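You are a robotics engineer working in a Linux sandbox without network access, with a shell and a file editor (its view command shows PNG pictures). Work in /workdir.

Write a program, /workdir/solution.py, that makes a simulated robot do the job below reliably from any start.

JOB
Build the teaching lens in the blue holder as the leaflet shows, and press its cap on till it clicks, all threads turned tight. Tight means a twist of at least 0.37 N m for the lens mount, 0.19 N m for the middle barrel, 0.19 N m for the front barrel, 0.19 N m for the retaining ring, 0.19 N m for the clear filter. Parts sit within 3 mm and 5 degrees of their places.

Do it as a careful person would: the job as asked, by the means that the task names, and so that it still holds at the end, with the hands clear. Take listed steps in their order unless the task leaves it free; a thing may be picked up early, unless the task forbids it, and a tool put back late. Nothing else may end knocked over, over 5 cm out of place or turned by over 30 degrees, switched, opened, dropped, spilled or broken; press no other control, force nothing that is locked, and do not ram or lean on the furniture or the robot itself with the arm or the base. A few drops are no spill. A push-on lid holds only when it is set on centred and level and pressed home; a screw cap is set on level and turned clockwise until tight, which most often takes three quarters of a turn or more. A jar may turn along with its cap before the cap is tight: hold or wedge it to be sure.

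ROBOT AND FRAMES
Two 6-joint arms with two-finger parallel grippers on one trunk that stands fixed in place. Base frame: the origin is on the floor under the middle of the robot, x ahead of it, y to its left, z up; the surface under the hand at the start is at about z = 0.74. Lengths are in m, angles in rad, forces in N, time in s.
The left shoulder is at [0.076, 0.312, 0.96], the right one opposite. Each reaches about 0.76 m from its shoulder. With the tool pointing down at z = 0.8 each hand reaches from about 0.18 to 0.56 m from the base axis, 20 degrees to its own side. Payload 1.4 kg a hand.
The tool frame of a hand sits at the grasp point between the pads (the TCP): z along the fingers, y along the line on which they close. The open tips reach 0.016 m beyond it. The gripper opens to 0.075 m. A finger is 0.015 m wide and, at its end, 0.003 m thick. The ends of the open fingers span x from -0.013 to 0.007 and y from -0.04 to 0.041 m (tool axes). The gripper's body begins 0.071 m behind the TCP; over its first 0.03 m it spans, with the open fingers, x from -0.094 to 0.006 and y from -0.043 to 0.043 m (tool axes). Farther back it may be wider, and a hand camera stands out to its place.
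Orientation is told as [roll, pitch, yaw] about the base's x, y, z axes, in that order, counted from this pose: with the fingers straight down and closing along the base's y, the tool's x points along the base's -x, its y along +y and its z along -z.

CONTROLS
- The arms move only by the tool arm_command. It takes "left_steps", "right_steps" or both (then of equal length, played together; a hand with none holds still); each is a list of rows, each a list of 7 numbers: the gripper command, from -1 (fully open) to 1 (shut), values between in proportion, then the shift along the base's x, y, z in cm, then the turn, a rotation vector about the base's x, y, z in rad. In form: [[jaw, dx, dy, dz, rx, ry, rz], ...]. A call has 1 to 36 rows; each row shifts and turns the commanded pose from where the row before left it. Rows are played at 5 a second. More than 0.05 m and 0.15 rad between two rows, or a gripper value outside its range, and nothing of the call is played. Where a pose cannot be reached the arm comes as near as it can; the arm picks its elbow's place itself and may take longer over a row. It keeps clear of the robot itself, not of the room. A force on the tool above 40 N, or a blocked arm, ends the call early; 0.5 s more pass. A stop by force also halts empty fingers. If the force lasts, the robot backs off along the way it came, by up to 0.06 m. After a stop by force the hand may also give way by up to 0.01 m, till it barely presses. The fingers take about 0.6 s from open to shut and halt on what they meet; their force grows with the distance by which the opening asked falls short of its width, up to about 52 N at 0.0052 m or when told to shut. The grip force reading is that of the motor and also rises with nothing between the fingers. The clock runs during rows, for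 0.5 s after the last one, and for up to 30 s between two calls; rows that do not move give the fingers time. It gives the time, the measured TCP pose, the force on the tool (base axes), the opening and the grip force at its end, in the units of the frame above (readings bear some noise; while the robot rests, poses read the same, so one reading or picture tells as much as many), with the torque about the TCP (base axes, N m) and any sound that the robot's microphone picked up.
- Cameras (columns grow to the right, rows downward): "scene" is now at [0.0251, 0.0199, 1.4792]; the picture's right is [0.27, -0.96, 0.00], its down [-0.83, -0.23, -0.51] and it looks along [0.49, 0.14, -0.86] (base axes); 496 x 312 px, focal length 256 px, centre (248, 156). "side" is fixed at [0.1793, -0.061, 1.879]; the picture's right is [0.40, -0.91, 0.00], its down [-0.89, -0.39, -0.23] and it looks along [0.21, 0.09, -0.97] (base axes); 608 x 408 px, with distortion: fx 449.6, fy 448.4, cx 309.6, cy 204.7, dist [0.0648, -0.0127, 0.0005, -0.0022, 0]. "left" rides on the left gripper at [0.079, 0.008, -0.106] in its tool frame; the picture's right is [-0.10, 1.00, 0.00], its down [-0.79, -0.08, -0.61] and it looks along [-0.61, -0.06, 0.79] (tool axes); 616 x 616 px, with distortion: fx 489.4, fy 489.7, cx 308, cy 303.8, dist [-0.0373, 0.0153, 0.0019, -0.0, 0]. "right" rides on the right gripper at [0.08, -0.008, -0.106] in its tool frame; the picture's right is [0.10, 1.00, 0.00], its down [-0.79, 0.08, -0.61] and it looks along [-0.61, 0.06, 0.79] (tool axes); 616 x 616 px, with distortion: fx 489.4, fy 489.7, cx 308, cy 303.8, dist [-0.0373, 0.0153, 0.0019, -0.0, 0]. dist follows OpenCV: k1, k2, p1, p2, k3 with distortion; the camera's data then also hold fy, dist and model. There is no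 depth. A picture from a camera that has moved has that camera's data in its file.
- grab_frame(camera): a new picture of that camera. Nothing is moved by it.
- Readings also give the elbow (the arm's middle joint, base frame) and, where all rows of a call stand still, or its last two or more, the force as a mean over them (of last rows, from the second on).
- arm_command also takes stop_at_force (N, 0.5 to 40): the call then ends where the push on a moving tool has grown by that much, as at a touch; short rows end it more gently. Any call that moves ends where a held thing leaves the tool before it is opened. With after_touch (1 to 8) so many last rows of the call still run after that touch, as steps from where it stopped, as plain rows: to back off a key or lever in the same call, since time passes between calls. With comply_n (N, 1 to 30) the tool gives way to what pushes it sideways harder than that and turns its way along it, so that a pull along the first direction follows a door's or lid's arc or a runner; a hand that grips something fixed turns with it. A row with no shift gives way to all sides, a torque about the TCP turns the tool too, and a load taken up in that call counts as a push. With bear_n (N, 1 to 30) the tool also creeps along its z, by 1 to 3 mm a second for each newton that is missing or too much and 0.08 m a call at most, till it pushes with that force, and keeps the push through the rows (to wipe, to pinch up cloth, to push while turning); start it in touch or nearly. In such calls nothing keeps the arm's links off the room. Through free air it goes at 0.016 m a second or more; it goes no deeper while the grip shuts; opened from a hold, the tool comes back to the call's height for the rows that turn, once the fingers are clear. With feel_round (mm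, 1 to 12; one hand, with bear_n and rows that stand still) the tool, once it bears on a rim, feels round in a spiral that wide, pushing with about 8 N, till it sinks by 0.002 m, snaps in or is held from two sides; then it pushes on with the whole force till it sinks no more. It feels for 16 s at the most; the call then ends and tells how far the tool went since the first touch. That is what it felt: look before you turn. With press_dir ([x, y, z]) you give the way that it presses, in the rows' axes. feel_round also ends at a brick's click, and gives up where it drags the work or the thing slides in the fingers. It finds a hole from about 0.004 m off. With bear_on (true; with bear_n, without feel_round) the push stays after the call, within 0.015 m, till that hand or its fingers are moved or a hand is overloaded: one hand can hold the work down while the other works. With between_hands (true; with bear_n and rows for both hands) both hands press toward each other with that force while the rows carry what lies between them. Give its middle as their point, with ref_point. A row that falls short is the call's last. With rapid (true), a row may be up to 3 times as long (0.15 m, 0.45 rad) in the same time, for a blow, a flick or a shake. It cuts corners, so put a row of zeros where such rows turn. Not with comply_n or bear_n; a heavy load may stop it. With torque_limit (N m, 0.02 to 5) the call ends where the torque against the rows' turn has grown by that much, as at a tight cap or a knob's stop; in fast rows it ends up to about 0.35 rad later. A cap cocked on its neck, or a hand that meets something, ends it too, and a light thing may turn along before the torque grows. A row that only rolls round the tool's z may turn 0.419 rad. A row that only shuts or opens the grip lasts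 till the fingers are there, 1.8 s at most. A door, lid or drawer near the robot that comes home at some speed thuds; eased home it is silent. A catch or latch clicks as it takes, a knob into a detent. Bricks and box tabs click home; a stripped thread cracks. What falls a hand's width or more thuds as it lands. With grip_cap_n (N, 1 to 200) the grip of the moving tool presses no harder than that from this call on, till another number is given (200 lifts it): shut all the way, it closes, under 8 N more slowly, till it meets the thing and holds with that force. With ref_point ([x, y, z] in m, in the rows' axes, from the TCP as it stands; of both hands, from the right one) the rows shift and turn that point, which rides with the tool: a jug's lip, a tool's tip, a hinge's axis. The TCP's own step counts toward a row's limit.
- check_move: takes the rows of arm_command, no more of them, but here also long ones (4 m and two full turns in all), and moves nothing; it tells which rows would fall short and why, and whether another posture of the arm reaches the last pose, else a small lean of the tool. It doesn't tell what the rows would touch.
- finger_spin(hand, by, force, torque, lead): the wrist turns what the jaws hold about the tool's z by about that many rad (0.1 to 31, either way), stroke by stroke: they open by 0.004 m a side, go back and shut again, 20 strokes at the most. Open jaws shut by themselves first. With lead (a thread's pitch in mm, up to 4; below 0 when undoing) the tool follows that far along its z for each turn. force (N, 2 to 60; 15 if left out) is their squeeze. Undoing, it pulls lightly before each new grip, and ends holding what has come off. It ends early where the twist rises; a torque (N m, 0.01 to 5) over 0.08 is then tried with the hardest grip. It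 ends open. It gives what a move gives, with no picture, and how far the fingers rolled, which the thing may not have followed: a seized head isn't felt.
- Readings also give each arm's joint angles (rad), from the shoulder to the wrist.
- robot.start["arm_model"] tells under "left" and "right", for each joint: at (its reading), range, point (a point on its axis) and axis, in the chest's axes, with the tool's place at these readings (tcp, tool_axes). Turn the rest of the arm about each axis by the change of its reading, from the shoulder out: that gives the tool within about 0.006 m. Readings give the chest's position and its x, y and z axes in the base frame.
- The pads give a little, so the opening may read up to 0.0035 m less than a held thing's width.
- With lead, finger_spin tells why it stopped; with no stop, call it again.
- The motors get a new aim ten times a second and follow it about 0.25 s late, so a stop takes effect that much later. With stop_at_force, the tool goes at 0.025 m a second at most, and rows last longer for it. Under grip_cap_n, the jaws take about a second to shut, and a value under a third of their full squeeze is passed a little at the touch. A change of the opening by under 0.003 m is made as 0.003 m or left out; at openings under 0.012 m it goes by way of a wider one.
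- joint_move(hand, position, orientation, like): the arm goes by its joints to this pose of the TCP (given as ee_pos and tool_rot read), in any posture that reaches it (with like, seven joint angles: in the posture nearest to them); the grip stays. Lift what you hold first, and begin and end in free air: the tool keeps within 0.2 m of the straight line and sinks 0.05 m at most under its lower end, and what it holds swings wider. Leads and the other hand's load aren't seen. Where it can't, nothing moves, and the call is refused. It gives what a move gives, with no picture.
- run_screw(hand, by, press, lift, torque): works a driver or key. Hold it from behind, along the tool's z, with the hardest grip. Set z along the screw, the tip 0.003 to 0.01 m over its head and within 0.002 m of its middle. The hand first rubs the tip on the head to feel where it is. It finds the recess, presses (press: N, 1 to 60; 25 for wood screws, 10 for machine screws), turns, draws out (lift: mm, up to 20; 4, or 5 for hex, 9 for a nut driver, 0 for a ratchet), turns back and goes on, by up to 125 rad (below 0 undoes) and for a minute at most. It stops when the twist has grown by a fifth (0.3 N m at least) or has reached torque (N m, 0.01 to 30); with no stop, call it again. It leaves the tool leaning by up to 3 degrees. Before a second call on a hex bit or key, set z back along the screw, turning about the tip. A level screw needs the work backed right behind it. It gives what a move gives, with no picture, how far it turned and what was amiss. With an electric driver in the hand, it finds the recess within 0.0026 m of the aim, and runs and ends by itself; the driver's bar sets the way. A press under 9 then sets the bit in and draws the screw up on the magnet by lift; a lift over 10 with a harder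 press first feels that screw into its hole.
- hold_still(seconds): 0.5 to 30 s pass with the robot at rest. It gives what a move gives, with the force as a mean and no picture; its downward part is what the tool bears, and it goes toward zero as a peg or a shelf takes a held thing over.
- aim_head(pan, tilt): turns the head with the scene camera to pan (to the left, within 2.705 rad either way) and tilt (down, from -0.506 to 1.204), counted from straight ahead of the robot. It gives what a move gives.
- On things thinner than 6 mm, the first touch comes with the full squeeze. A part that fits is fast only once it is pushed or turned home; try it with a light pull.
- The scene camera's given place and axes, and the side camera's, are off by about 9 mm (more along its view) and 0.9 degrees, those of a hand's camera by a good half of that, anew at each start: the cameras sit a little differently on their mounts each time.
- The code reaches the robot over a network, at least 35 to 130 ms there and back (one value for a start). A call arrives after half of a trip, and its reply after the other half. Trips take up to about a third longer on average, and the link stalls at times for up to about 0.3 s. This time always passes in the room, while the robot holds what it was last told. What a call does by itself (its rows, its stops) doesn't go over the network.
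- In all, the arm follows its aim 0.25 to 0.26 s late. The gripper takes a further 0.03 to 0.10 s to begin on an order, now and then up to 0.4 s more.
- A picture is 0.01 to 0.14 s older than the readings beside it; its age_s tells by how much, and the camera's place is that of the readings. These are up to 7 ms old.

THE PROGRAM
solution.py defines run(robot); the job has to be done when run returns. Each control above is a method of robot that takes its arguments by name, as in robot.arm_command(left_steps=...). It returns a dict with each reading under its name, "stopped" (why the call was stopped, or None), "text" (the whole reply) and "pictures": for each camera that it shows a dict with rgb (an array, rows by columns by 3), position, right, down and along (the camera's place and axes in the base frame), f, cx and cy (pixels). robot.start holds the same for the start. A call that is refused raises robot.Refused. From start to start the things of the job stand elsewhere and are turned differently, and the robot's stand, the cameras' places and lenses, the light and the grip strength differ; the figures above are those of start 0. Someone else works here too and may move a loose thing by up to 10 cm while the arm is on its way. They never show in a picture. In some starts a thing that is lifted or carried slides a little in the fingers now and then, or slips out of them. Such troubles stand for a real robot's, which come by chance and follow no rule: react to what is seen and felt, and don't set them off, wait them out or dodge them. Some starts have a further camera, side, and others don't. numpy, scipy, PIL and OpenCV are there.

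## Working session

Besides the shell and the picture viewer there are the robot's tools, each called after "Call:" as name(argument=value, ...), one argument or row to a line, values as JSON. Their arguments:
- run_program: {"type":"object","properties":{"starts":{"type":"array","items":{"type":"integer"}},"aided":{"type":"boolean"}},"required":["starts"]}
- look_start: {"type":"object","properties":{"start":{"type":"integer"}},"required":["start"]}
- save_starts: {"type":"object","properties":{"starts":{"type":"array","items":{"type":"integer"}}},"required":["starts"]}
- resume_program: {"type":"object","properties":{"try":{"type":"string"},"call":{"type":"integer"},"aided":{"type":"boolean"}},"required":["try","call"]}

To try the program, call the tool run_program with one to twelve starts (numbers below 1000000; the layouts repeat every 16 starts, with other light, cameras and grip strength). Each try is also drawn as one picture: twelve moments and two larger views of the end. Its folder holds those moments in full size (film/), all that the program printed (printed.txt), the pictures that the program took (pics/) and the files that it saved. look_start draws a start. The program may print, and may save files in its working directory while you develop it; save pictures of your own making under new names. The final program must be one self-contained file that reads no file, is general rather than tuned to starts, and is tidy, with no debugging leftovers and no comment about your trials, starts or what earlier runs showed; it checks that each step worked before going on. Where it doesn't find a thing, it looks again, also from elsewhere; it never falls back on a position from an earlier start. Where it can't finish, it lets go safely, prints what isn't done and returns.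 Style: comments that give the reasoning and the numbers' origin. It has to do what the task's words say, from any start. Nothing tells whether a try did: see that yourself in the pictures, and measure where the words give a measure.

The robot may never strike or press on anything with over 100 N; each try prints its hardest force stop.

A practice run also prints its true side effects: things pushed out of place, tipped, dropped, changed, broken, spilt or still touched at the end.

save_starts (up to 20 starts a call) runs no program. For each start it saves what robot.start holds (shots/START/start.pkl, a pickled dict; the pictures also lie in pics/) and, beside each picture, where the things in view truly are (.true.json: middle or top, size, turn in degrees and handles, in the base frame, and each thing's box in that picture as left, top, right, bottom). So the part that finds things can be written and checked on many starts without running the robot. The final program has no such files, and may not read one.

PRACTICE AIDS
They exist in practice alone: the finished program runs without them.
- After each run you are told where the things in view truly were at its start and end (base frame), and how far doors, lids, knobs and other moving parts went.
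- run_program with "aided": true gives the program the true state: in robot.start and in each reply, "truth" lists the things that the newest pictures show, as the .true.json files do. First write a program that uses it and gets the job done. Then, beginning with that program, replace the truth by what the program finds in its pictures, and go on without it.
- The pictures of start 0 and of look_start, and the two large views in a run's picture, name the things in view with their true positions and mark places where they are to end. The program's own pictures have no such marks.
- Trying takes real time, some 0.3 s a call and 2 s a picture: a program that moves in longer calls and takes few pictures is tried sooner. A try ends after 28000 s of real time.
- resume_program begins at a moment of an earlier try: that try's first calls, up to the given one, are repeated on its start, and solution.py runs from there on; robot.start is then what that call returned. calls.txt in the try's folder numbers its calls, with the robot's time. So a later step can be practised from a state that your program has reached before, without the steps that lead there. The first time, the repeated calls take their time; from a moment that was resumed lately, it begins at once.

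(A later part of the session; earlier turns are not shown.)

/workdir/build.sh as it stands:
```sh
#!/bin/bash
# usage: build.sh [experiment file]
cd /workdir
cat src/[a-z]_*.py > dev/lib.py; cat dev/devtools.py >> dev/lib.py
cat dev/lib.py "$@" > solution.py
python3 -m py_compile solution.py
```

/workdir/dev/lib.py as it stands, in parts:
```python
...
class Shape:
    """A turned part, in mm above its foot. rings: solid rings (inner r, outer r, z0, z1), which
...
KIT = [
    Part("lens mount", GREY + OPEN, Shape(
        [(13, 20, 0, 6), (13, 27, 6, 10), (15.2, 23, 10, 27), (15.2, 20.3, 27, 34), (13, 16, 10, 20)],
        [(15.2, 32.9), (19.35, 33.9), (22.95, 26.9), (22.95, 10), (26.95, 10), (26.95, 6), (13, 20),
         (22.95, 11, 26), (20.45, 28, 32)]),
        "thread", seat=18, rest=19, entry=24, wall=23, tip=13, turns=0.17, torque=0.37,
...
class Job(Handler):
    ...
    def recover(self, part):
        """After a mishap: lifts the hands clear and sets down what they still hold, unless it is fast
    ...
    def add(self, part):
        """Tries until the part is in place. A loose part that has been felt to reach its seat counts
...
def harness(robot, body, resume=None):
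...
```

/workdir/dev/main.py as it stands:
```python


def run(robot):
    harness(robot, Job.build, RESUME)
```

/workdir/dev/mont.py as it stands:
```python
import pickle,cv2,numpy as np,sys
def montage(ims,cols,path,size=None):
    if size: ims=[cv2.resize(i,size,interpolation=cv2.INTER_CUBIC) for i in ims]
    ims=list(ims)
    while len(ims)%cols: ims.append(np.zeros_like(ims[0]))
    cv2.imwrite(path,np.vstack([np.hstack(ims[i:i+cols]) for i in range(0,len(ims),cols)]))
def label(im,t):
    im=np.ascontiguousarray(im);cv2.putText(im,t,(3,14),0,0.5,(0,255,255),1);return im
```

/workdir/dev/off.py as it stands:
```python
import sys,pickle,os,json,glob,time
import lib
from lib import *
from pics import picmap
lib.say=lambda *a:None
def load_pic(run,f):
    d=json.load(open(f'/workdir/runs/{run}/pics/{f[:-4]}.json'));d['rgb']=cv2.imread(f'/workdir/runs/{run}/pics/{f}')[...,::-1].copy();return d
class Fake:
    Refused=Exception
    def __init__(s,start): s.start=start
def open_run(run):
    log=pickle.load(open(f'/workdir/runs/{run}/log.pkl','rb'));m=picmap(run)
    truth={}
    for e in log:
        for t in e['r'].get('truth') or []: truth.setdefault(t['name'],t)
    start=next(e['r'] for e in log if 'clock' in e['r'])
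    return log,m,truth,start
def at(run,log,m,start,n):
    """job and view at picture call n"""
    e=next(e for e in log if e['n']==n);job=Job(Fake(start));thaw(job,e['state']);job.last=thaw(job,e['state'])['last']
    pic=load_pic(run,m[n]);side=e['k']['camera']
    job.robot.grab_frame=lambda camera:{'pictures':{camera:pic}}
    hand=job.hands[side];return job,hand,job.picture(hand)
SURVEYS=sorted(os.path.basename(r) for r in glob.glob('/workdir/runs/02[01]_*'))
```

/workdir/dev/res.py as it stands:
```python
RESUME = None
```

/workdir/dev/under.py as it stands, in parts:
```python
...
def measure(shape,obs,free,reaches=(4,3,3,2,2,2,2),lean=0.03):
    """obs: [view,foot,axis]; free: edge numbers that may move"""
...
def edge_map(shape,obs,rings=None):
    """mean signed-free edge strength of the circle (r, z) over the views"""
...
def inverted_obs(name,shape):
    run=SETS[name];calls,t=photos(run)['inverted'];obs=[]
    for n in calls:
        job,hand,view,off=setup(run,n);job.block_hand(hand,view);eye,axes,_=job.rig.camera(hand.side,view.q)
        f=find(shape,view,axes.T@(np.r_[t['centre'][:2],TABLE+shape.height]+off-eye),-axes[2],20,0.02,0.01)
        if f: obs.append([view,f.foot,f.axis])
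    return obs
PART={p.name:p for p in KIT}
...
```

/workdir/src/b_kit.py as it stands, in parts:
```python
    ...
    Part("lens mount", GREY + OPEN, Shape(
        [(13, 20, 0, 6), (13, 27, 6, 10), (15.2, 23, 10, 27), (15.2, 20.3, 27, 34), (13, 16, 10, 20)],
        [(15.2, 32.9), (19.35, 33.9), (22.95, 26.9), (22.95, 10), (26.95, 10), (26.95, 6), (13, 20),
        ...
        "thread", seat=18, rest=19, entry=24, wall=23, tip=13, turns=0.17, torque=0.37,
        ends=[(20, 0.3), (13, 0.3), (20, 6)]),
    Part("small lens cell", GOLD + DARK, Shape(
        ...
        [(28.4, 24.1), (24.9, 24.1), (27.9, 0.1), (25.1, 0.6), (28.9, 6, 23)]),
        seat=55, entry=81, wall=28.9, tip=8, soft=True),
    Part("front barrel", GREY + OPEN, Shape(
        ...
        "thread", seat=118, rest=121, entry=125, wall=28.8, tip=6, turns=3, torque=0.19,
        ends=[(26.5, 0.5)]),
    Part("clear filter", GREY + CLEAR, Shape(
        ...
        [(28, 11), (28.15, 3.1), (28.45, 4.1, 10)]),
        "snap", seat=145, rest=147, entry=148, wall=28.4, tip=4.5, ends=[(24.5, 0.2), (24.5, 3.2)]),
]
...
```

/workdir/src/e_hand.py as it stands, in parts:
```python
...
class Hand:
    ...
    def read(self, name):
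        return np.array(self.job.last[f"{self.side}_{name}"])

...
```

```bash
cd /workdir; for s in 158 159 160 157; do echo == $s; grep -v '^#\|  seen\|  NEW\|  MISS\|CHECKP\|RAW' runs/040_start$s/say.txt | sed -n '/PART/,$p' | python3 -c "
import sys,re
out=[]
for l in sys.stdin:
    l=l.rstrip().replace('array','').replace('np.float64','')
    l=re.sub(r'(lens mount|retaining ring|front cap|flat lens cell) ','',l);l=re.sub(r' +',' ',l)
    if l.startswith(' examine'):
        v=eval(l[l.rindex('['):]);l=' examine up %d inv %d lying %d'%(v[0],v[1],max(v[2:]))
    if l.startswith(' TRUTH'): out[-1]+=' | T '+re.sub(r'foot.*yaw \S+ ','',l[7:])
    else: out.append(l[:130])
print('\n'.join(out))"; done
```

```text
== 158
PART retaining ring
set right right [1.52 0.32 0. ] (([ 0.3983, -0.3339, 0.74 ]), (0.7999999999999998))
 locate ('0.74', ([-0.1, 0.9, 0.1]), ([ 0., -0., 1.])) | T [0.568, -0.128, 0.751] tilt 0
 locate ('0.74', ([ 0.1, -1. , -0. ]), ([ 0., -0., 1.])) | T [0.568, -0.128, 0.751] tilt 0
 locate ('0.79', ([-1.7, 1.4, 0.1]), ([-0., -0., 1.])) | T [0.389, -0.331, 0.751] tilt 0
 locate ('0.61', ([2.9, 2.9, 0.2]), ([-0.7 , -0.71, -0.01])) | T [0.394, -0.329, 0.769] tilt 90
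== PHOTOS inverted
search [ 0.3954 -0.3334 0.74 ] False
search middle barrel [ 0.3611 -0.196 0.74 ] 0.8015265087778389
 examine up 213 inv 462 lying -58
 best 1 [0.57, 0.61, 0.64] [ 0.3976 -0.331 0.7624] [-0.0019 -0.0125 -0.9999] | T [0.392, -0.328, 0.751] tilt 180
set right right [1.41 0.32 2. ] (([ 0.3983, -0.3339, 0.74 ]), (0.7999999999999998))
 locate ('0.45', ([-1.1, -0.8, 0.1]), ([ 0. , -0.01, -1. ])) | T [0.392, -0.328, 0.751] tilt 180
 locate ('0.58', ([ 0.5, 0.8, -0.3]), ([-0., -0., -1.])) | T [0.392, -0.328, 0.751] tilt 180
 locate ('0.69', ([-2.5, -1.4, 0.1]), ([-0., -0., -1.])) | T [0.391, -0.332, 0.751] tilt 180
 locate ('0.49', ([1.4, 1.3, 0.8]), ([-0.75, -0.66, -0.04])) | T [0.393, -0.331, 0.769] tilt 90
search [ 0.3994 -0.3332 0.74 ] False
 examine up 653 inv 199 lying -98
 best 0 [0.72, 0.7, 0.73] [ 0.3985 -0.3333 0.7402] [-0.0026 0.0076 1. ] | T [0.393, -0.331, 0.751] tilt 0
RESULT inverted 0 [ 5.5 -2.3]
set right right [1.4 0.32 0. ] (([ 0.3983, -0.3339, 0.74 ]), (0.7999999999999998))
 locate ('0.78', ([-1.2, -0.3, 0.1]), ([-0., -0., 1.])) | T [0.393, -0.331, 0.751] tilt 0
 locate ('0.75', ([ 0.9, -0.1, -0. ]), ([-0., 0., 1.])) | T [0.393, -0.331, 0.751] tilt 0
 locate ('0.80', ([-1.8, -0.6, 0.1]), ([-0., -0., 1.])) | T [0.39, -0.333, 0.751] tilt 0
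== PHOTOS lying
search [ 0.3929 -0.3369 0.74 ] False
 fallen? [('0.68', [0.403, -0.326, 0.77])]
 examine up -205 inv -181 lying 596
 best 17 [0.74, 0.68, 0.73] [ 0.4033 -0.3257 0.7688] [-0.7028 -0.7113 0.0013] | T [0.391, -0.331, 0.769] tilt 90
set right right [0.79 0.32 1. ] (([ 0.3983, -0.3339, 0.74 ]), (0.7999999999999998))
 locate ('0.77', ([-0.1, 0.3, -0. ]), ([-0.7 , -0.71, 0. ])) | T [0.391, -0.331, 0.769] tilt 90
 locate ('0.74', ([ 0. , -0.3, 0. ]), ([-0.7 , -0.71, 0. ])) | T [0.391, -0.331, 0.769] tilt 90
 locate ('0.50', ([-0.8, 2.1, -0. ]), ([-0.66, -0.75, 0.03])) | T [0.392, -0.332, 0.769] tilt 90
search [ 0.3999 -0.3335 0.74 ] False
 examine up 652 inv 238 lying -89
 best 0 [0.71, 0.71, 0.72] [ 0.3961 -0.3357 0.7402] [-0.0011 0.0076 1. ] | T [0.391, -0.333, 0.751] tilt 0
RESULT lying 0 [ 5.1 -2.7]
TIME wall 596 cpu 79 {'arm_command': 350, 'aim_head': 1, 'grab_frame': 99, 'hold_still': 67}
== 159
PART front cap
set right right [0.78 0.72 0. ] (([ 0.3178, -0.0346, 0.74 ]), (1.9999999999999996))
 locate ('0.56', ([-1.2, 0.2, 0.8]), ([-0.02, -0.02, 1. ])) | T [0.647, 0.009, 0.746] tilt 0
 locate ('0.46', ([-3.3, -3.5, 0.3]), ([-0.03, -0.03, 1. ])) | T [0.647, 0.009, 0.746] tilt 0
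 locate ('0.82', ([-6.7, 7.2, 1.4]), ([ 0.04, -0.04, 1. ])) | T [0.316, -0.03, 0.746] tilt 0
 locate ('0.66', ([-1.6, 0.9, -0. ]), ([ 0.41, -0.91, 0. ])) | T [0.321, -0.036, 0.769] tilt 90
== PHOTOS inverted
search [ 0.3167 -0.0366 0.74 ] False
search focus ring [0.391 0.0976 0.74 ] 0.7787409762916886
search large lens cell [0.4003 0.2436 0.74 ] 0.8178717091319395
 examine up 207 inv 346 lying -63
 best 1 [0.7, 0.66, 0.64] [ 0.3157 -0.0359 0.7518] [ 0.011 -0.0029 -0.9999] | T [0.32, -0.037, 0.746] tilt 180
set right right [2.3 0.32 2. ] (([ 0.3178, -0.0346, 0.74 ]), (1.9999999999999996))
 locate ('0.63', ([-0.2, 0.5, -0.1]), ([ 0. , 0.01, -1. ])) | T [0.32, -0.037, 0.746] tilt 180
 locate ('0.58', ([ 0.9, -1.4, 0.3]), ([ 0.01, 0.01, -1. ])) | T [0.32, -0.037, 0.746] tilt 180
 locate ('0.69', ([-1.2, -4.1, 0.2]), ([ 0.01, -0. , -1. ])) | T [0.319, -0.037, 0.746] tilt 180
TROUBLE stopped in row 1 (right hand): the held thing left the tool; the commanded pose is now the measured one
search [ 0.3145 -0.0381 0.74 ] False
 examine up 258 inv 317 lying -48
 best 1 [0.63, 0.66, 0.63] [ 0.3131 -0.0362 0.7523] [ 0.0015 0.0286 -0.9996] | T [0.317, -0.037, 0.746] tilt 180
set right right [2.31 0.32 2. ] (([ 0.3178, -0.0346, 0.74 ]), (1.9999999999999996))
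 locate ('0.63', ([-0.7, 1.3, -0.5]), ([ 0. , 0.01, -1. ])) | T [0.317, -0.037, 0.746] tilt 180
 locate ('0.58', ([ 0.5, -0.7, 0.1]), ([-0.01, 0.01, -1. ])) | T [0.317, -0.037, 0.746] tilt 180
 locate ('0.69', ([-0.6, -3.2, 0.1]), ([ 0.01, -0. , -1. ])) | T [0.32, -0.037, 0.746] tilt 180
 locate ('0.73', ([ 4.6, -2.2, -0.1]), ([ 0.41, -0.91, 0.02])) | T [0.325, -0.034, 0.769] tilt 90
search [ 0.3171 -0.0329 0.74 ] False
 examine up 195 inv 54 lying -90
 best 0 [0.61, 0.73, 0.72] [ 0.3178 -0.035 0.7401] [ 0.0054 -0.0021 1. ] | T [0.322, -0.036, 0.746] tilt 0
RESULT inverted 0 [-4.2 1. ]
set right right [2.3 0.32 0. ] (([ 0.3178, -0.0346, 0.74 ]), (1.9999999999999996))
 locate ('0.62', ([0.3, 0.1, 0.4]), ([ 0.01, -0.01, 1. ])) | T [0.322, -0.036, 0.746] tilt 0
 locate ('0.64', ([ 1.5, -1.4, 0.4]), ([ 0.02, -0.03, 1. ])) | T [0.322, -0.036, 0.746] tilt 0
 locate ('0.80', ([-2.6, 0.7, 0.3]), ([ 0.01, -0. , 1. ])) | T [0.32, -0.036, 0.746] tilt 0
== PHOTOS lying
search [ 0.3178 -0.0458 0.74 ] False
 fallen? [('0.67', [0.306, -0.035, 0.767])]
 examine up -77 inv -155 lying 182
 best 10 [0.48, 0.68, 0.68] [ 0.3113 -0.0467 0.7681] [-0.4183 0.9082 0.0159] | T [0.312, -0.04, 0.769] tilt 90
set right right [ 2. 0.32 -1. ] (([ 0.3178, -0.0346, 0.74 ]), (1.9999999999999996))
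 locate ('0.51', ([ 0.5, -0.4, 0. ]), ([-0.42, 0.91, 0.01])) | T [0.312, -0.04, 0.769] tilt 90
 locate ('0.44', ([-0.1, -0.3, 0. ]), ([-0.44, 0.9 , 0. ])) | T [0.312, -0.04, 0.769] tilt 90
 locate ('0.44', ([-2.6, -0.5, 0.1]), ([-0.41, 0.91, -0.01])) | T [0.318, -0.035, 0.769] tilt 90
search [ 0.3158 -0.0366 0.74 ] False
search focus ring [0.3908 0.0975 0.74 ] 0.787247467136416
search large lens cell [0.4004 0.2438 0.74 ] 0.7894753354174477
 examine up 177 inv 341 lying -58
 best 1 [0.69, 0.66, 0.63] [ 0.316 -0.0389 0.7518] [ 0.0119 -0.0032 -0.9999] | T [0.321, -0.04, 0.746] tilt 180
set right right [2.3 0.32 2. ] (([ 0.3178, -0.0346, 0.74 ]), (1.9999999999999996))
 locate ('0.63', ([ 0.5, 0.8, -0.2]), ([ 0., 0., -1.])) | T [0.321, -0.04, 0.746] tilt 180
 locate ('0.62', ([ 0.9, -0.8, -0. ]), ([ 0., -0., -1.])) | T [0.321, -0.04, 0.746] tilt 180
 locate ('0.69', ([ 0.1, -6.2, 0.2]), ([ 0.01, -0. , -1. ])) | T [0.32, -0.038, 0.746] tilt 180
 locate ('0.73', ([ 0.4, -6.4, 0.3]), ([ 0.42, -0.91, -0.03])) | T [0.32, -0.038, 0.769] tilt 90
search [ 0.3178 -0.033 0.74 ] False
 examine up 178 inv 91 lying -81
 best 0 [0.61, 0.62, 0.73] [ 0.3178 -0.0368 0.7401] [ 0.0021 -0.0041 1. ] | T [0.322, -0.037, 0.746] tilt 0
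RESULT lying 0 [-4.2 0.2]
TIME wall 839 cpu 106 {'arm_command': 506, 'aim_head': 1, 'grab_frame': 136, 'hold_still': 90}
== 160
PART lens mount
set right left [1.46 0.32 0. ] (([0.4282, 0.3369, 0.74 ]), (1.2999999999999998))
 locate ('0.77', ([-0.1, -0.4, 0.1]), ([ 0. , -0.01, 1. ])) | T [0.544, 0.27, 0.757] tilt 0
 locate ('0.81', ([ 0.3, -0.4, -0.1]), ([ 0., -0., 1.])) | T [0.544, 0.27, 0.757] tilt 0
 locate ('0.76', ([-2.4, 1. , 0.1]), ([ 0.01, -0. , 1. ])) | T [0.436, 0.327, 0.757] tilt 0
 locate ('0.11', ([-7.8, -8.8, -0.4]), ([-0.27, -0.95, -0.18])) | T [0.423, 0.287, 0.757] tilt 180
ERROR locate:1474 < grip_fallen:1524 < tip_over:1546 < set_right:1586 < body:2246 Trouble('the does not lie as expected')
TIME wall 228 cpu 30 {'arm_command': 121, 'aim_head': 1, 'grab_frame': 45, 'hold_still': 30}
== 157
PART flat lens cell
set right right [1.59 0.32 0. ] (([ 0.458 , -0.2601, 0.74 ]), (-1.1000000000000003))
 locate ('0.91', ([-0. , -0.2, 0. ]), ([0., 0., 1.])) | T [0.472, -0.27, 0.747] tilt 0
 locate ('0.91', ([ 0.2, -0.6, -0. ]), ([0., 0., 1.])) | T [0.472, -0.27, 0.747] tilt 0
 locate ('0.98', ([-3.6, -2.1, 0.4]), ([0.03, 0.01, 1. ])) | T [0.437, -0.269, 0.747] tilt 0
 locate ('0.59', ([ 3.2, 1.7, -0. ]), ([-0.46, 0.89, 0. ])) | T [0.444, -0.266, 0.758] tilt 90
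== PHOTOS inverted
search [ 0.4584 -0.2606 0.74 ] False
 fallen? [('0.70', [0.456, -0.261, 0.757])]
 examine up -13 inv 270 lying -9
 best 1 [0.7, 0.68, 0.71] [ 0.4568 -0.2613 0.7551] [-0.0024 -0.0024 -1. ] | T [0.44, -0.27, 0.747] tilt 180
set right right [1.6 0.32 2. ] (([ 0.4282, -0.2631, 0.74 ]), (-1.1))
 locate ('0.82', ([ 0.3, 0.5, -0. ]), ([-0., -0., -1.])) | T [0.44, -0.27, 0.747] tilt 180
 locate ('0.73', ([ 0. , -0.5, 0. ]), ([-0., 0., -1.])) | T [0.44, -0.27, 0.747] tilt 180
 locate ('0.67', ([ 0.4, -5.2, 0.2]), ([ 0.01, -0.01, -1. ])) | T [0.41, -0.273, 0.747] tilt 180
 locate ('0.88', ([ -1.4, -14. , 0.5]), ([-0.4 , 0.92, -0.04])) | T [0.407, -0.278, 0.758] tilt 90
search [ 0.4296 -0.2639 0.74 ] False
 examine up 265 inv 19 lying 25
 best 0 [0.79, 0.8, 0.78] [ 0.4353 -0.2675 0.7401] [-0.0026 0.0036 1. ] | T [0.418, -0.276, 0.747] tilt 0
RESULT inverted 0 [17.3 8.5]
set right right [1.59 0.32 0. ] (([ 0.4282, -0.2631, 0.74 ]), (-1.1))
 locate ('0.93', ([-0.5, -0.7, 0. ]), ([0., 0., 1.])) | T [0.418, -0.276, 0.747] tilt 0
 locate ('0.90', ([-0.2, 0.8, 0. ]), ([0., 0., 1.])) | T [0.418, -0.276, 0.747] tilt 0
 locate ('0.97', ([-2.4, -0.8, 0.2]), ([0.02, 0. , 1. ])) | T [0.409, -0.272, 0.747] tilt 0
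== PHOTOS lying
search [ 0.4223 -0.257 0.74 ] False
 fallen? [('0.73', [0.428, -0.27, 0.76])]
 examine up -55 inv -64 lying 177
 best 10 [0.69, 0.53, 0.59] [ 0.4284 -0.2699 0.7577] [-0.4424 0.8968 -0.0029] | T [0.408, -0.272, 0.758] tilt 90
set right right [ 2.03 0.32 -1. ] (([ 0.4282, -0.2631, 0.74 ]), (-1.1))
 locate ('0.80', ([-1.2, -0.5, -0. ]), ([-0.44, 0.9 , -0. ])) | T [0.408, -0.272, 0.758] tilt 90
 locate ('0.73', ([-0.4, 1.3, -0. ]), ([-0.45, 0.89, 0. ])) | T [0.408, -0.272, 0.758] tilt 90
 locate ('0.64', ([-0.3, -2.8, -0. ]), ([ 0.45, -0.89, 0. ])) | T [0.411, -0.274, 0.758] tilt 90
search [ 0.4269 -0.2635 0.74 ] False
 examine up 265 inv 15 lying 17
 best 0 [0.8, 0.78, 0.79] [ 0.4268 -0.263 0.7401] [-0.0007 0.0056 1. ] | T [0.41, -0.271, 0.747] tilt 0
RESULT lying 0 [16.8 8. ]
TIME wall 605 cpu 92 {'arm_command': 358, 'aim_head': 1, 'grab_frame': 92, 'hold_still': 60}
```

```bash
cd /workdir/dev; export OMP_NUM_THREADS=1 OPENBLAS_NUM_THREADS=1; sed -i "s/^SETS={/SETS={'lens mount':'036_start144','focus ring':'036_start150','retaining ring':'040_start158','front cap':'040_start159',/" fall.py; python3 fall.py "lens mount,focus,retaining,front cap"; cat t65.py; head -30 t64.py
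```

```text
from t64 import *
def both(part,view,foot,axis,up):
    """evidence and score of upright and inverted, for a part whose middle is as given"""
    S=part.whole;mid=foot+axis*S.height/2;r=[]
    for a in (up,-up):
        f=find(S,view,mid-a*S.height/2,a,10,0.02,0.01);r+=[(f.evidence,f.score) if f else (0,0)]
    return r
def work(k):
    p=KIT[k]
    U=[both(p,v,f,a,a) for v,f,a in upright_obs(p,upright_calls(RUNS)[p.name])];s='%-15s up: n %d  score %.2f/%.2f  margin'%(p.name,len(U),np.mean([u[0][1] for u in U]),np.mean([u[1][1] for u in U]))
    s+=' %s'%np.sort([round(u[0][0]-u[1][0]) for u in U]).tolist()
    if p.name in SETS:
        I=[both(p,v,f,a,-a) for v,f,a in inverted_obs(p.name,p.whole)];s+='  | inverted %.2f/%.2f %s'%(np.mean([u[0][1] for u in I]),np.mean([u[1][1] for u in I]),[round(u[0][0]-u[1][0]) for u in I])
    return s
if __name__=='__main__':
    from multiprocessing import Pool
    for s in Pool(2).imap(work,range(12)): print(s,flush=True)
from under import *
def upright_calls(runs):
    out={p.name:[] for p in KIT}
    for run in runs:
        txt=open(f'/workdir/runs/{run}/say.txt').read()
        for part in KIT:
            for i in re.finditer('fetch '+part.name+r'.*\] \[',txt):
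                out[part.name].append((run,int(re.search(r'#(\d+) picture',txt[i.end():])[1])));break
    return out
def upright_obs(part,calls,shape=None):
    obs=[]
    for run,n in calls:
        if run not in fall._c: fall._c[run]=open_run(run)
        log,m,truth,start=fall._c[run];e=next(e for e in log if e['n']==n);job=Job(Fake(start));job.last=thaw(job,e['state'])['last'];hand=job.hands[e['k']['camera']];view=View(load_pic(run,m[n]));view.q=hand.joints()
        job.block_hand(hand,view);foot,axis,_=job.rig.expect(hand.side,view.q,part);f=find(shape or part.shape,view,foot,axis,15,0.02,0.01)
        if f and f.score>0.5: obs.append([view,f.foot,f.axis])
    return obs
import fall
RUNS=sorted(os.path.basename(r) for r in glob.glob('/workdir/runs/033_*'))
if __name__=='__main__':
    C=upright_calls(RUNS[:7]);ims=[]
    for p in KIT:
        obs=upright_obs(p,C[p.name]);R=p.shape.rings
        if p.name=='iris unit': R=R[:1]
        if 'lens cell' in p.name: R=R[:1]
        ims.append(label(edge_map(p.shape,obs,R),'%s %d'%(p.name,len(obs))))
    montage([i[100:] if k>=8 else i for k,i in enumerate(ims)][:8],4,'/workdir/v/b.png');montage([label(i[200:],p.name) for i,p in zip(ims[8:],KIT[8:])],4,'/workdir/v/c.png')
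    cv2.imwrite('/workdir/v/a.png',np.vstack([cv2.imread('/workdir/v/b.png'),cv2.imread('/workdir/v/c.png')]))
```

View /workdir/v/a.png

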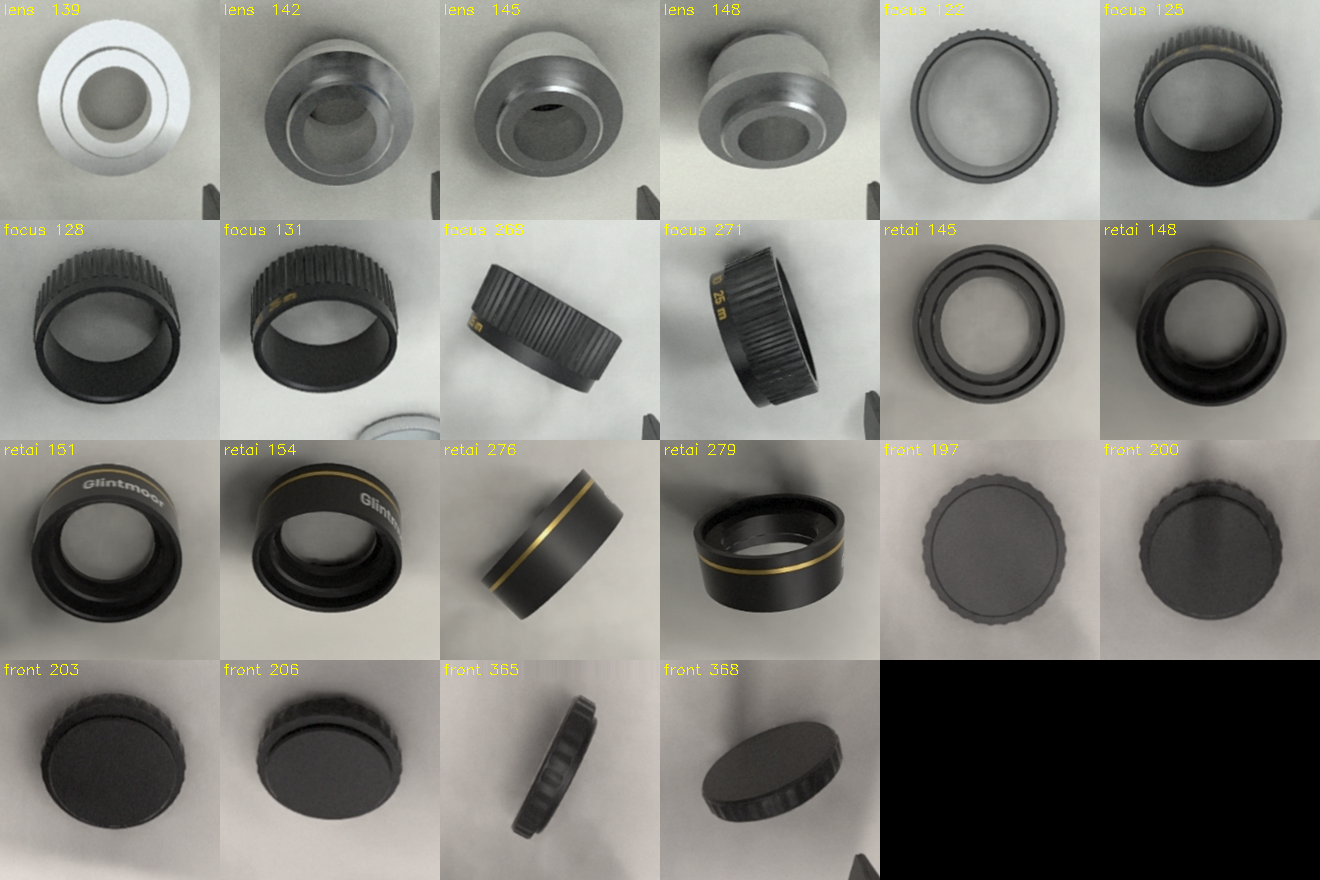

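```bash
cd /workdir/dev; export OMP_NUM_THREADS=1 OPENBLAS_NUM_THREADS=1; cat > t70.py <<'E'
from t64 import *
NEW={'lens mount':([(11.5,17,0,6),(11.5,27,6,10),(15.2,23,10,27),(15.2,20.3,27,34),(11.5,16,10,20)],[(16.5,0),(11.5,0),(17,6)],[6]),
 'focus ring':([(24.9,27.9,0,6),(24.9,28.3,6,24)],[(28.3,6)],[]),
 'retaining ring':([(25.5,28.8,0,22),(18.9,26.5,9,17)],[(25.5,0),(25,8),(21.5,8)],[4]),
 'front cap':([(-1,28.2,3.5,11.5),(-1,25,0,3.5)],[(25,0.2),(25,3.2)],[])}
ims=[]
for name,(rings,edges,also) in NEW.items():
    s=PART[name].shape;shape=Shape(rings,s.edges+edges);obs=inverted_obs(name,shape)
    shape,sc,hit=measure(shape,obs,list(range(len(s.edges),len(shape.edges)))+also,lean=0.01)
    print(name,sc,[(e,int(h[1]),round(h[0]/h[1],2)) for e,h in zip(shape.edges,hit.tolist()) if h[1]])
    ims.append(label(edge_map(shape,obs,np.array(rings[:1]) if name=='retaining ring' else None),name))
montage([i[120:] for i in ims],4,'/workdir/v/a.png')
E
python3 t70.py
```

```text
lens mount [0.51 0.64 0.64 0.62 0.6 ] [((15.2, 32.9), 47, 0.91), ((22.95, 26.9), 164, 0.9), ((26.95, 10.0), 320, 0.65), ((26.95, 6.0), 641, 0.92), ((22.95, 11.0, 26.0), 6, 0.57), ((17.16, -0.96), 408, 0.34), ((11.68, -0.22), 277, 0.21), ((17.55, 5.31), 256, 0.36)]
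focus ring [0.6  0.69 0.73 0.76 0.8 ] [((28.4, 24.1), 252, 0.71), ((24.9, 24.1), 341, 0.72), ((27.9, 0.1), 649, 0.82), ((25.1, 0.6), 583, 0.58), ((28.9, 6.0, 23.0), 52, 0.95), ((28.23, 5.33), 372, 0.66)]
retaining ring [0.54 0.46 0.61 0.6  0.55] [((28.75, 21.9), 250, 0.72), ((28.75, 0.0), 669, 0.75), ((18.85, 16.9), 286, 0.74), ((19.18, 9.28), 429, 0.23), ((28.85, 15.9), 252, 0.77), ((28.85, 14.1), 252, 0.35), ((28.75, 1.0, 21.0), 60, 0.56), ((25.6, 0.15), 595, 0.55), ((25.31, 8.48), 402, 0.24), ((21.63, 7.37), 476, 0.62)]
front cap [0.87 0.63 0.74 0.73 0.66] [((28.0, 11.0), 232, 0.65), ((28.15, 3.1), 640, 0.76), ((28.45, 4.1, 10.0), 14, 0.87), ((24.83, 0.22), 565, 0.7), ((25.02, 2.04), 403, 0.77)]
```

View /workdir/v/a.png

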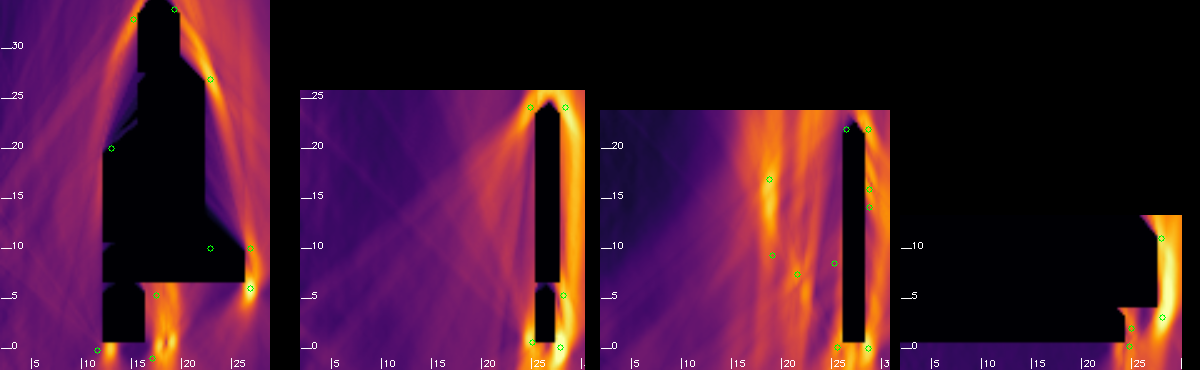

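```bash
cd /workdir; export OMP_NUM_THREADS=1 OPENBLAS_NUM_THREADS=1; python3 - <<'E'
s=open('src/b_kit.py').read()
s=s.replace("[(13, 20, 0, 6), (13, 27, 6, 10)","[(13, 19, 0, 6), (13, 27, 6, 10)")
s=s.replace("ends=[(20, 0.3), (13, 0.3), (20, 6)]","ends=[(18, -0.1), (19.1, 0.8), (13, 0)]")
s=s.replace("seat=55, entry=81, wall=28.9, tip=8, soft=True),","seat=55, entry=81, wall=28.9, tip=8, soft=True, ends=[(28.25, 5.3)]),")
s=s.replace("ends=[(26.5, 0.5)]","ends=[(25.6, 0.15), (21.65, 7.4)]")
s=s.replace("ends=[(24.5, 0.2), (24.5, 3.2)]","ends=[(24.85, 0.2), (25, 2.1)]")
open('src/b_kit.py','w').write(s)
E
./build.sh dev/res.py dev/main.py; cd dev; python3 t65.py
```

```text
lens mount      up: n 11  score 0.78/0.32  margin [211, 255, 255, 261, 266, 270, 273, 292, 293, 297, 311]  | inverted 0.33/0.81 [-319, -258, -274, -231, -149]
small lens cell up: n 12  score 0.77/0.71  margin [32, 35, 36, 37, 37, 38, 38, 39, 41, 42, 44, 44]  | inverted 0.54/0.88 [-34, -33, -69, -84, -18]
aperture ring   up: n 12  score 0.85/0.62  margin [95, 97, 97, 102, 105, 105, 106, 106, 111, 114, 116, 120]  | inverted 0.68/0.81 [-22, -66, -52, -81, -15]
middle barrel   up: n 12  score 0.57/0.35  margin [135, 135, 140, 147, 155, 158, 158, 159, 167, 177, 177, 211]  | inverted 0.34/0.64 [-307, -127, -119, -99, -157]
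iris unit       up: n 12  score 0.85/0.67  margin [82, 84, 86, 87, 89, 90, 92, 95, 100, 100, 102, 109]  | inverted 0.65/0.87 [1, -36, -46, -54, -11]
flat lens cell  up: n 12  score 0.87/0.46  margin [45, 72, 87, 87, 88, 88, 96, 99, 101, 111, 114, 119]  | inverted 0.41/0.81 [-154, -110, -97, -121, -72]
focus ring      up: n 11  score 0.69/0.63  margin [25, 25, 29, 30, 30, 31, 36, 37, 38, 44, 52]  | inverted 0.69/0.72 [68, -45, -60, -49, -25]
front barrel    up: n 11  score 0.68/0.35  margin [236, 237, 242, 243, 273, 282, 286, 288, 302, 314, 324]  | inverted 0.37/0.73 [-266, -196, -277, -213, -127]
large lens cell up: n 11  score 0.78/0.69  margin [51, 58, 59, 59, 60, 60, 62, 62, 63, 64, 66]  | inverted 0.60/0.90 [-15, -78, -50, -84, -43]
retaining ring  up: n 11  score 0.67/0.53  margin [51, 54, 56, 75, 76, 95, 105, 109, 122, 126, 133]  | inverted 0.49/0.62 [-95, -85, -152, -90, -54]
clear filter    up: n 11  score 0.67/0.47  margin [81, 83, 86, 86, 88, 89, 104, 107, 107, 113, 131]  | inverted 0.51/0.70 [-143, -128, -129, -93, -79]
front cap       up: n 11  score 0.77/0.51  margin [8, 10, 10, 15, 16, 22, 31, 34, 34, 44, 60]  | inverted 0.74/0.70 [-131, -15, -80, -74, -33]
```

```bash
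cd /workdir; grep -n "TROUBLE" runs/033_start136/say.txt | head -3; W=170 ./show.py 033_start136 490 503 -v | tail -30
```

```text
615:TROUBLE stopped in row 8 (left hand): the held thing left the tool; the commanded pose is now the measured one [('flat lens cell', array([0.4686, 0.0013, 0.8373]))]
033_start136 
#490 l 2 p [ 0.4095 -0.1314 0.7625] yaw -0.89 F [0.0,-0.4,-1.1] Tz 0.04 op 0.0483 0.1 
#491 l 2 p [ 0.4091 -0.1297 0.7569] yaw -0.89 F [1.4,-2.6,-0.8] Tz 0.01 op 0.0483 0.1 
#492 l 2 p [ 0.4103 -0.1298 0.7586] yaw -0.89 F [-0.1,0.1,0.0] Tz 0.01 op 0.0483 0.1 
#493 l 1 p [ 0.4108 -0.131 0.7609] yaw -0.89 F [-1.29,1.47,-0.03] Tz -0.02 op 0.035 9.1 
#494 l 4 p [ 0.4097 -0.1299 0.8119] yaw -0.89 F [0.3,1.7,0.1] Tz 0.01 op 0.035 8.3 
#496 |load flat  (0.72,1,[-1.3,1.1,-0.8],[-0.0,0.3,0.0])
#497 l 16 p [0.4652 0.0025 0.8576] yaw -0.53 F [0.2,0.2,0.1] Tz 0.0 op 0.0326 0.0 stopped in row 8 (left hand): the held thing left the tool 
TROUBLE stopped in row 8 (left hand): the held thing left the tool [(flat ,array([0.4686,0.0013,0.8373]))]
#498 l 1 p [0.4652 0.0025 0.8576] yaw -0.53 F [-0.27,0.33,-0.07] Tz -0.01 op 0.0326 0.0 
#500 |load flat  (0.18,4,[-15.5,0.4,-2.0],[3.2,3.3,-1.4]) |TRUTH flat  [0.421,-0.104,0.747] foot [0.74,0.755] yaw 60.0 tilt 180
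#501 l 1 p [0.4658 0.0033 0.8576] yaw -0.53 F [-0.01,0.21,0.16] Tz 0.01 op 0.075 0.0 
#502 r 1 p [ 0.2404 -0.5198 0.9595] yaw -0.60 F [0.05,0.34,0.05] Tz 0.01 op 0.0614 0.0 
#503 r 1 p [ 0.2407 -0.5196 0.9595] yaw -0.60 F [0.46,-0.01,0.2] Tz -0.01 op 0.075 0.0 
search flat  [0.4686 0.0013 0.74 ] False
```

```bash
cd /workdir; cat > dev/z3.py <<'E'
RESUME = ('033_start136', 500)
def body(job):
    job.recover(KIT[5]); job.survey = lambda: None; job.add(KIT[5]); job.add(KIT[6])
def run(robot):
    harness(robot, body, RESUME)
E
./build.sh dev/z3.py
```

```text
(no output)
```

Call:
resume_program(
  try="033_start136",
  call=500,
  aided=true,
)

```text
start 136: the program ran to its end; ended at 1296 s after 377 calls; force stops 0; side effects: none; picture: runs/041_start136/film.png
truly, at the start (base frame, m): small lens cell middle [0.429, 0.316, 0.752], turned 82.0 degrees; aperture ring middle [0.426, 0.231, 0.749], turned -42.0 degrees; iris unit middle [0.701, 0.401, 0.749], turned -140.0 degrees; flat lens cell middle [0.415, -0.133, 0.747], turned -121.0 degrees; focus ring middle [0.514, 0.354, 0.752], turned -141.0 degrees; large lens cell middle [0.571, 0.496, 0.75], turned -96.0 degrees; lens mount middle [0.569, 0.001, 0.757], turned -164.0 degrees; middle barrel middle [0.651, -0.132, 0.76], turned -71.0 degrees; front barrel middle [0.356, -0.059, 0.762], turned -4.0 degrees; retaining ring middle [0.656, -0.256, 0.751], turned 72.0 degrees; clear filter middle [0.617, 0.273, 0.745], turned -73.0 degrees; front cap middle [0.355, 0.117, 0.746], turned -165.0 degrees
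truly, at the end (base frame, m): small lens cell middle [0.52, 0.14, 0.79], turned 60.0 degrees; aperture ring middle [0.52, 0.14, 0.777], turned -52.0 degrees; iris unit middle [0.52, 0.141, 0.825], turned -166.0 degrees; flat lens cell middle [0.376, -0.171, 0.747], turned -54.0 degrees; focus ring middle [0.514, 0.354, 0.752], turned -141.0 degrees; large lens cell middle [0.571, 0.496, 0.75], turned -96.0 degrees; lens mount middle [0.52, 0.14, 0.775], turned 180.0 degrees; middle barrel middle [0.52, 0.14, 0.806], turned 10.0 degrees; front barrel middle [0.356, -0.059, 0.762], turned -4.0 degrees; retaining ring middle [0.656, -0.256, 0.751], turned 72.0 degrees; clear filter middle [0.617, 0.273, 0.745], turned -73.0 degrees; front cap middle [0.355, 0.117, 0.746], turned -165.0 degrees
Trouble: the flat lens cell does not lie as expected
Trouble: the flat lens cell does not lie as expected
Trouble: the flat lens cell does not lie as expected
Trouble: the flat lens cell does not lie as expected
Trouble: the flat lens cell does not lie as expected
Trouble: the flat lens cell does not lie as expected
<run_path>.DeadEnd: the flat lens cell could not be fitted
```

```bash
cd /workdir; grep -v '^#\|  seen\|  NEW\|  MISS\|foot \[.*\]$\|   foot' runs/041_start136/say.txt | cut -c1-170 | head -70
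```

```text
  load flat lens cell ('score 0.17', 4, [-19.6, -0.9, 5.2], [-0.6, 3.9, 0.3])
  TRUTH flat lens cell [0.421, -0.104, 0.747] foot [0.74, 0.755] yaw 60.0 tilt 180
search flat lens cell [0.4686 0.0012 0.74  ] False
  fallen? [('0.58', [0.419, -0.104, 0.757])]
  examine flat lens cell [ 0.419  -0.1036  0.7499] [-8, 297, 7, -3, -15, -14, -26, -12, -33, -39, -62, -38, -30, -31, -9, -5, -20, -33, -19, -39, -26, -24, -59, -53, -20,
  best 1 [0.82, 0.67, 0.71] [ 0.4194 -0.1049  0.7551] [ 0.0007 -0.003  -1.    ]
  TRUTH flat lens cell [0.421, -0.104, 0.747] foot [0.74, 0.755] yaw 60.0 tilt 180
set right flat lens cell right [2.   0.32 2.  ] (array([ 0.3732, -0.1676,  0.74  ]), np.float64(-0.5000000000000002))
  locate flat lens cell ('0.82', array([ 0.2, -0.3, -0. ]), array([-0., -0., -1.]))
  TRUTH flat lens cell [0.421, -0.104, 0.747] foot [0.74, 0.755] yaw 60.0 tilt 180
  locate flat lens cell ('0.79', array([ 0.8, -1.2,  0.1]), array([-0.,  0., -1.]))
  TRUTH flat lens cell [0.421, -0.104, 0.747] foot [0.74, 0.755] yaw 60.0 tilt 180
  locate flat lens cell ('0.70', array([-13.2,   3. ,   0.2]), array([ 0.01, -0.01, -1.  ]))
  TRUTH flat lens cell [0.374, -0.17, 0.747] foot [0.74, 0.755] yaw -84.0 tilt 180
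  locate flat lens cell ('0.21', array([-45.6,  15.3,  -0.1]), array([-0.85,  0.52,  0.03]))
  TRUTH flat lens cell [0.372, -0.174, 0.747] foot [0.74, 0.755] yaw -84.0 tilt 180
TROUBLE the flat lens cell does not lie as expected []
search flat lens cell [ 0.368  -0.1653  0.74  ] False
  fallen? [('0.70', [0.369, -0.175, 0.757])]
  examine flat lens cell [ 0.3686 -0.1748  0.7496] [-5, 287, 2, 0, 9, 3, -20, -36, -32, -58, -62, -32, -15, -15, -14, 6, -19, -10, -27, -12, -32, -44, -24, -48, -49, -28]
  best 1 [0.8, 0.67, 0.68] [ 0.3679 -0.1735  0.7551] [-0.0016  0.003  -1.    ]
  TRUTH flat lens cell [0.372, -0.174, 0.747] foot [0.74, 0.755] yaw -84.0 tilt 180
set right flat lens cell right [1.89 0.32 2.  ] (array([ 0.3732, -0.1676,  0.74  ]), np.float64(-0.5000000000000002))
  locate flat lens cell ('0.82', array([ 0.6, -0.4,  0. ]), array([-0.,  0., -1.]))
  TRUTH flat lens cell [0.372, -0.174, 0.747] foot [0.74, 0.755] yaw -84.0 tilt 180
  locate flat lens cell ('0.80', array([ 1. , -1.9,  0.1]), array([-0.  ,  0.01, -1.  ]))
  TRUTH flat lens cell [0.372, -0.174, 0.747] foot [0.74, 0.755] yaw -84.0 tilt 180
  locate flat lens cell ('0.71', array([-12.6,   2.8,   0.3]), array([ 0.01, -0.01, -1.  ]))
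  TRUTH flat lens cell [0.375, -0.17, 0.747] foot [0.74, 0.755] yaw 139.0 tilt 180
  locate flat lens cell ('0.17', array([-42.4,  13.8,  -0.3]), array([-0.88,  0.46,  0.09]))
  TRUTH flat lens cell [0.375, -0.175, 0.747] foot [0.74, 0.755] yaw 137.0 tilt 180
TROUBLE the flat lens cell does not lie as expected []
search flat lens cell [ 0.3666 -0.1655  0.74  ] False
  fallen? [('0.71', [0.371, -0.175, 0.757])]
  examine flat lens cell [ 0.3712 -0.1753  0.7499] [-5, 294, 1, -7, -9, -3, -15, -7, -49, -34, -50, -31, -18, 1, -21, -6, -16, -22, -15, -2, -31, -45, -42, -60, -28, -24]
  best 1 [0.81, 0.66, 0.71] [ 0.372  -0.1753  0.755 ] [ 0.0025  0.0006 -1.    ]
  TRUTH flat lens cell [0.375, -0.175, 0.747] foot [0.74, 0.755] yaw 137.0 tilt 180
set right flat lens cell right [1.88 0.32 2.  ] (array([ 0.3732, -0.1676,  0.74  ]), np.float64(-0.5000000000000002))
  locate flat lens cell ('0.83', array([-0.1,  0.1,  0. ]), array([-0.,  0., -1.]))
  TRUTH flat lens cell [0.375, -0.175, 0.747] foot [0.74, 0.755] yaw 137.0 tilt 180
  locate flat lens cell ('0.79', array([ 0.5, -0.6,  0. ]), array([-0.  ,  0.01, -1.  ]))
  TRUTH flat lens cell [0.375, -0.175, 0.747] foot [0.74, 0.755] yaw 137.0 tilt 180
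  locate flat lens cell ('0.69', array([-12.8,   4.3,   0.2]), array([ 0.01, -0.01, -1.  ]))
  TRUTH flat lens cell [0.376, -0.169, 0.747] foot [0.74, 0.755] yaw 1.0 tilt 180
  locate flat lens cell ('0.21', array([-44.5,  12.7,  -0.2]), array([-0.84,  0.53,  0.05]))
  TRUTH flat lens cell [0.371, -0.176, 0.747] foot [0.74, 0.755] yaw -1.0 tilt 180
TROUBLE the flat lens cell does not lie as expected []
search flat lens cell [ 0.3675 -0.1648  0.74  ] False
  fallen? [('0.70', [0.368, -0.176, 0.757])]
  examine flat lens cell [ 0.3678 -0.1761  0.7493] [-5, 298, -8, 1, -4, -2, -6, -38, -53, -25, -53, -38, -16, -33, 2, 7, -13, -12, -16, -32, -29, -31, -26, -33, -17, -14]
  best 1 [0.8, 0.68, 0.71] [ 0.3682 -0.1764  0.755 ] [ 0.0004  0.0024 -1.    ]
  TRUTH flat lens cell [0.371, -0.176, 0.747] foot [0.74, 0.755] yaw -1.0 tilt 180
set right flat lens cell right [1.88 0.32 2.  ] (array([ 0.3732, -0.1676,  0.74  ]), np.float64(-0.5000000000000002))
  locate flat lens cell ('0.81', array([0.2, 0.1, 0. ]), array([ 0.,  0., -1.]))
  TRUTH flat lens cell [0.371, -0.176, 0.747] foot [0.74, 0.755] yaw -1.0 tilt 180
  locate flat lens cell ('0.79', array([ 0.7, -1.6,  0. ]), array([-0.  ,  0.01, -1.  ]))
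  TRUTH flat lens cell [0.371, -0.176, 0.747] foot [0.74, 0.755] yaw -1.0 tilt 180
  locate flat lens cell ('0.70', array([-12.4,   4.5,   0.3]), array([ 0.01, -0.01, -1.  ]))
  TRUTH flat lens cell [0.375, -0.169, 0.747] foot [0.74, 0.755] yaw -138.0 tilt 180
  locate flat lens cell ('0.18', array([-40. ,  12.2,  -0.1]), array([-0.84,  0.54,  0.02]))
  TRUTH flat lens cell [0.373, -0.175, 0.747] foot [0.74, 0.755] yaw -139.0 tilt 180
TROUBLE the flat lens cell does not lie as expected []
search flat lens cell [ 0.3679 -0.1636  0.74  ] False
  fallen? [('0.68', [0.37, -0.175, 0.757])]
  examine flat lens cell [ 0.3699 -0.1754  0.7491] [2, 300, -6, -32, -5, 21, -16, -16, -45, -48, -77, -46, -18, -20, -10, -1, -22, -19, -18, -28, -35, -29, -29, -43, -34,
  best 1 [0.82, 0.64, 0.74] [ 0.37   -0.1754  0.7551] [ 0.0039  0.0033 -1.    ]
  TRUTH flat lens cell [0.373, -0.175, 0.747] foot [0.74, 0.755] yaw -139.0 tilt 180
set right flat lens cell right [1.88 0.32 2.  ] (array([ 0.3732, -0.1676,  0.74  ]), np.float64(-0.5000000000000002))
  locate flat lens cell ('0.81', array([ 0.2, -0. ,  0. ]), array([-0.,  0., -1.]))
  TRUTH flat lens cell [0.373, -0.175, 0.747] foot [0.74, 0.755] yaw -139.0 tilt 180
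```

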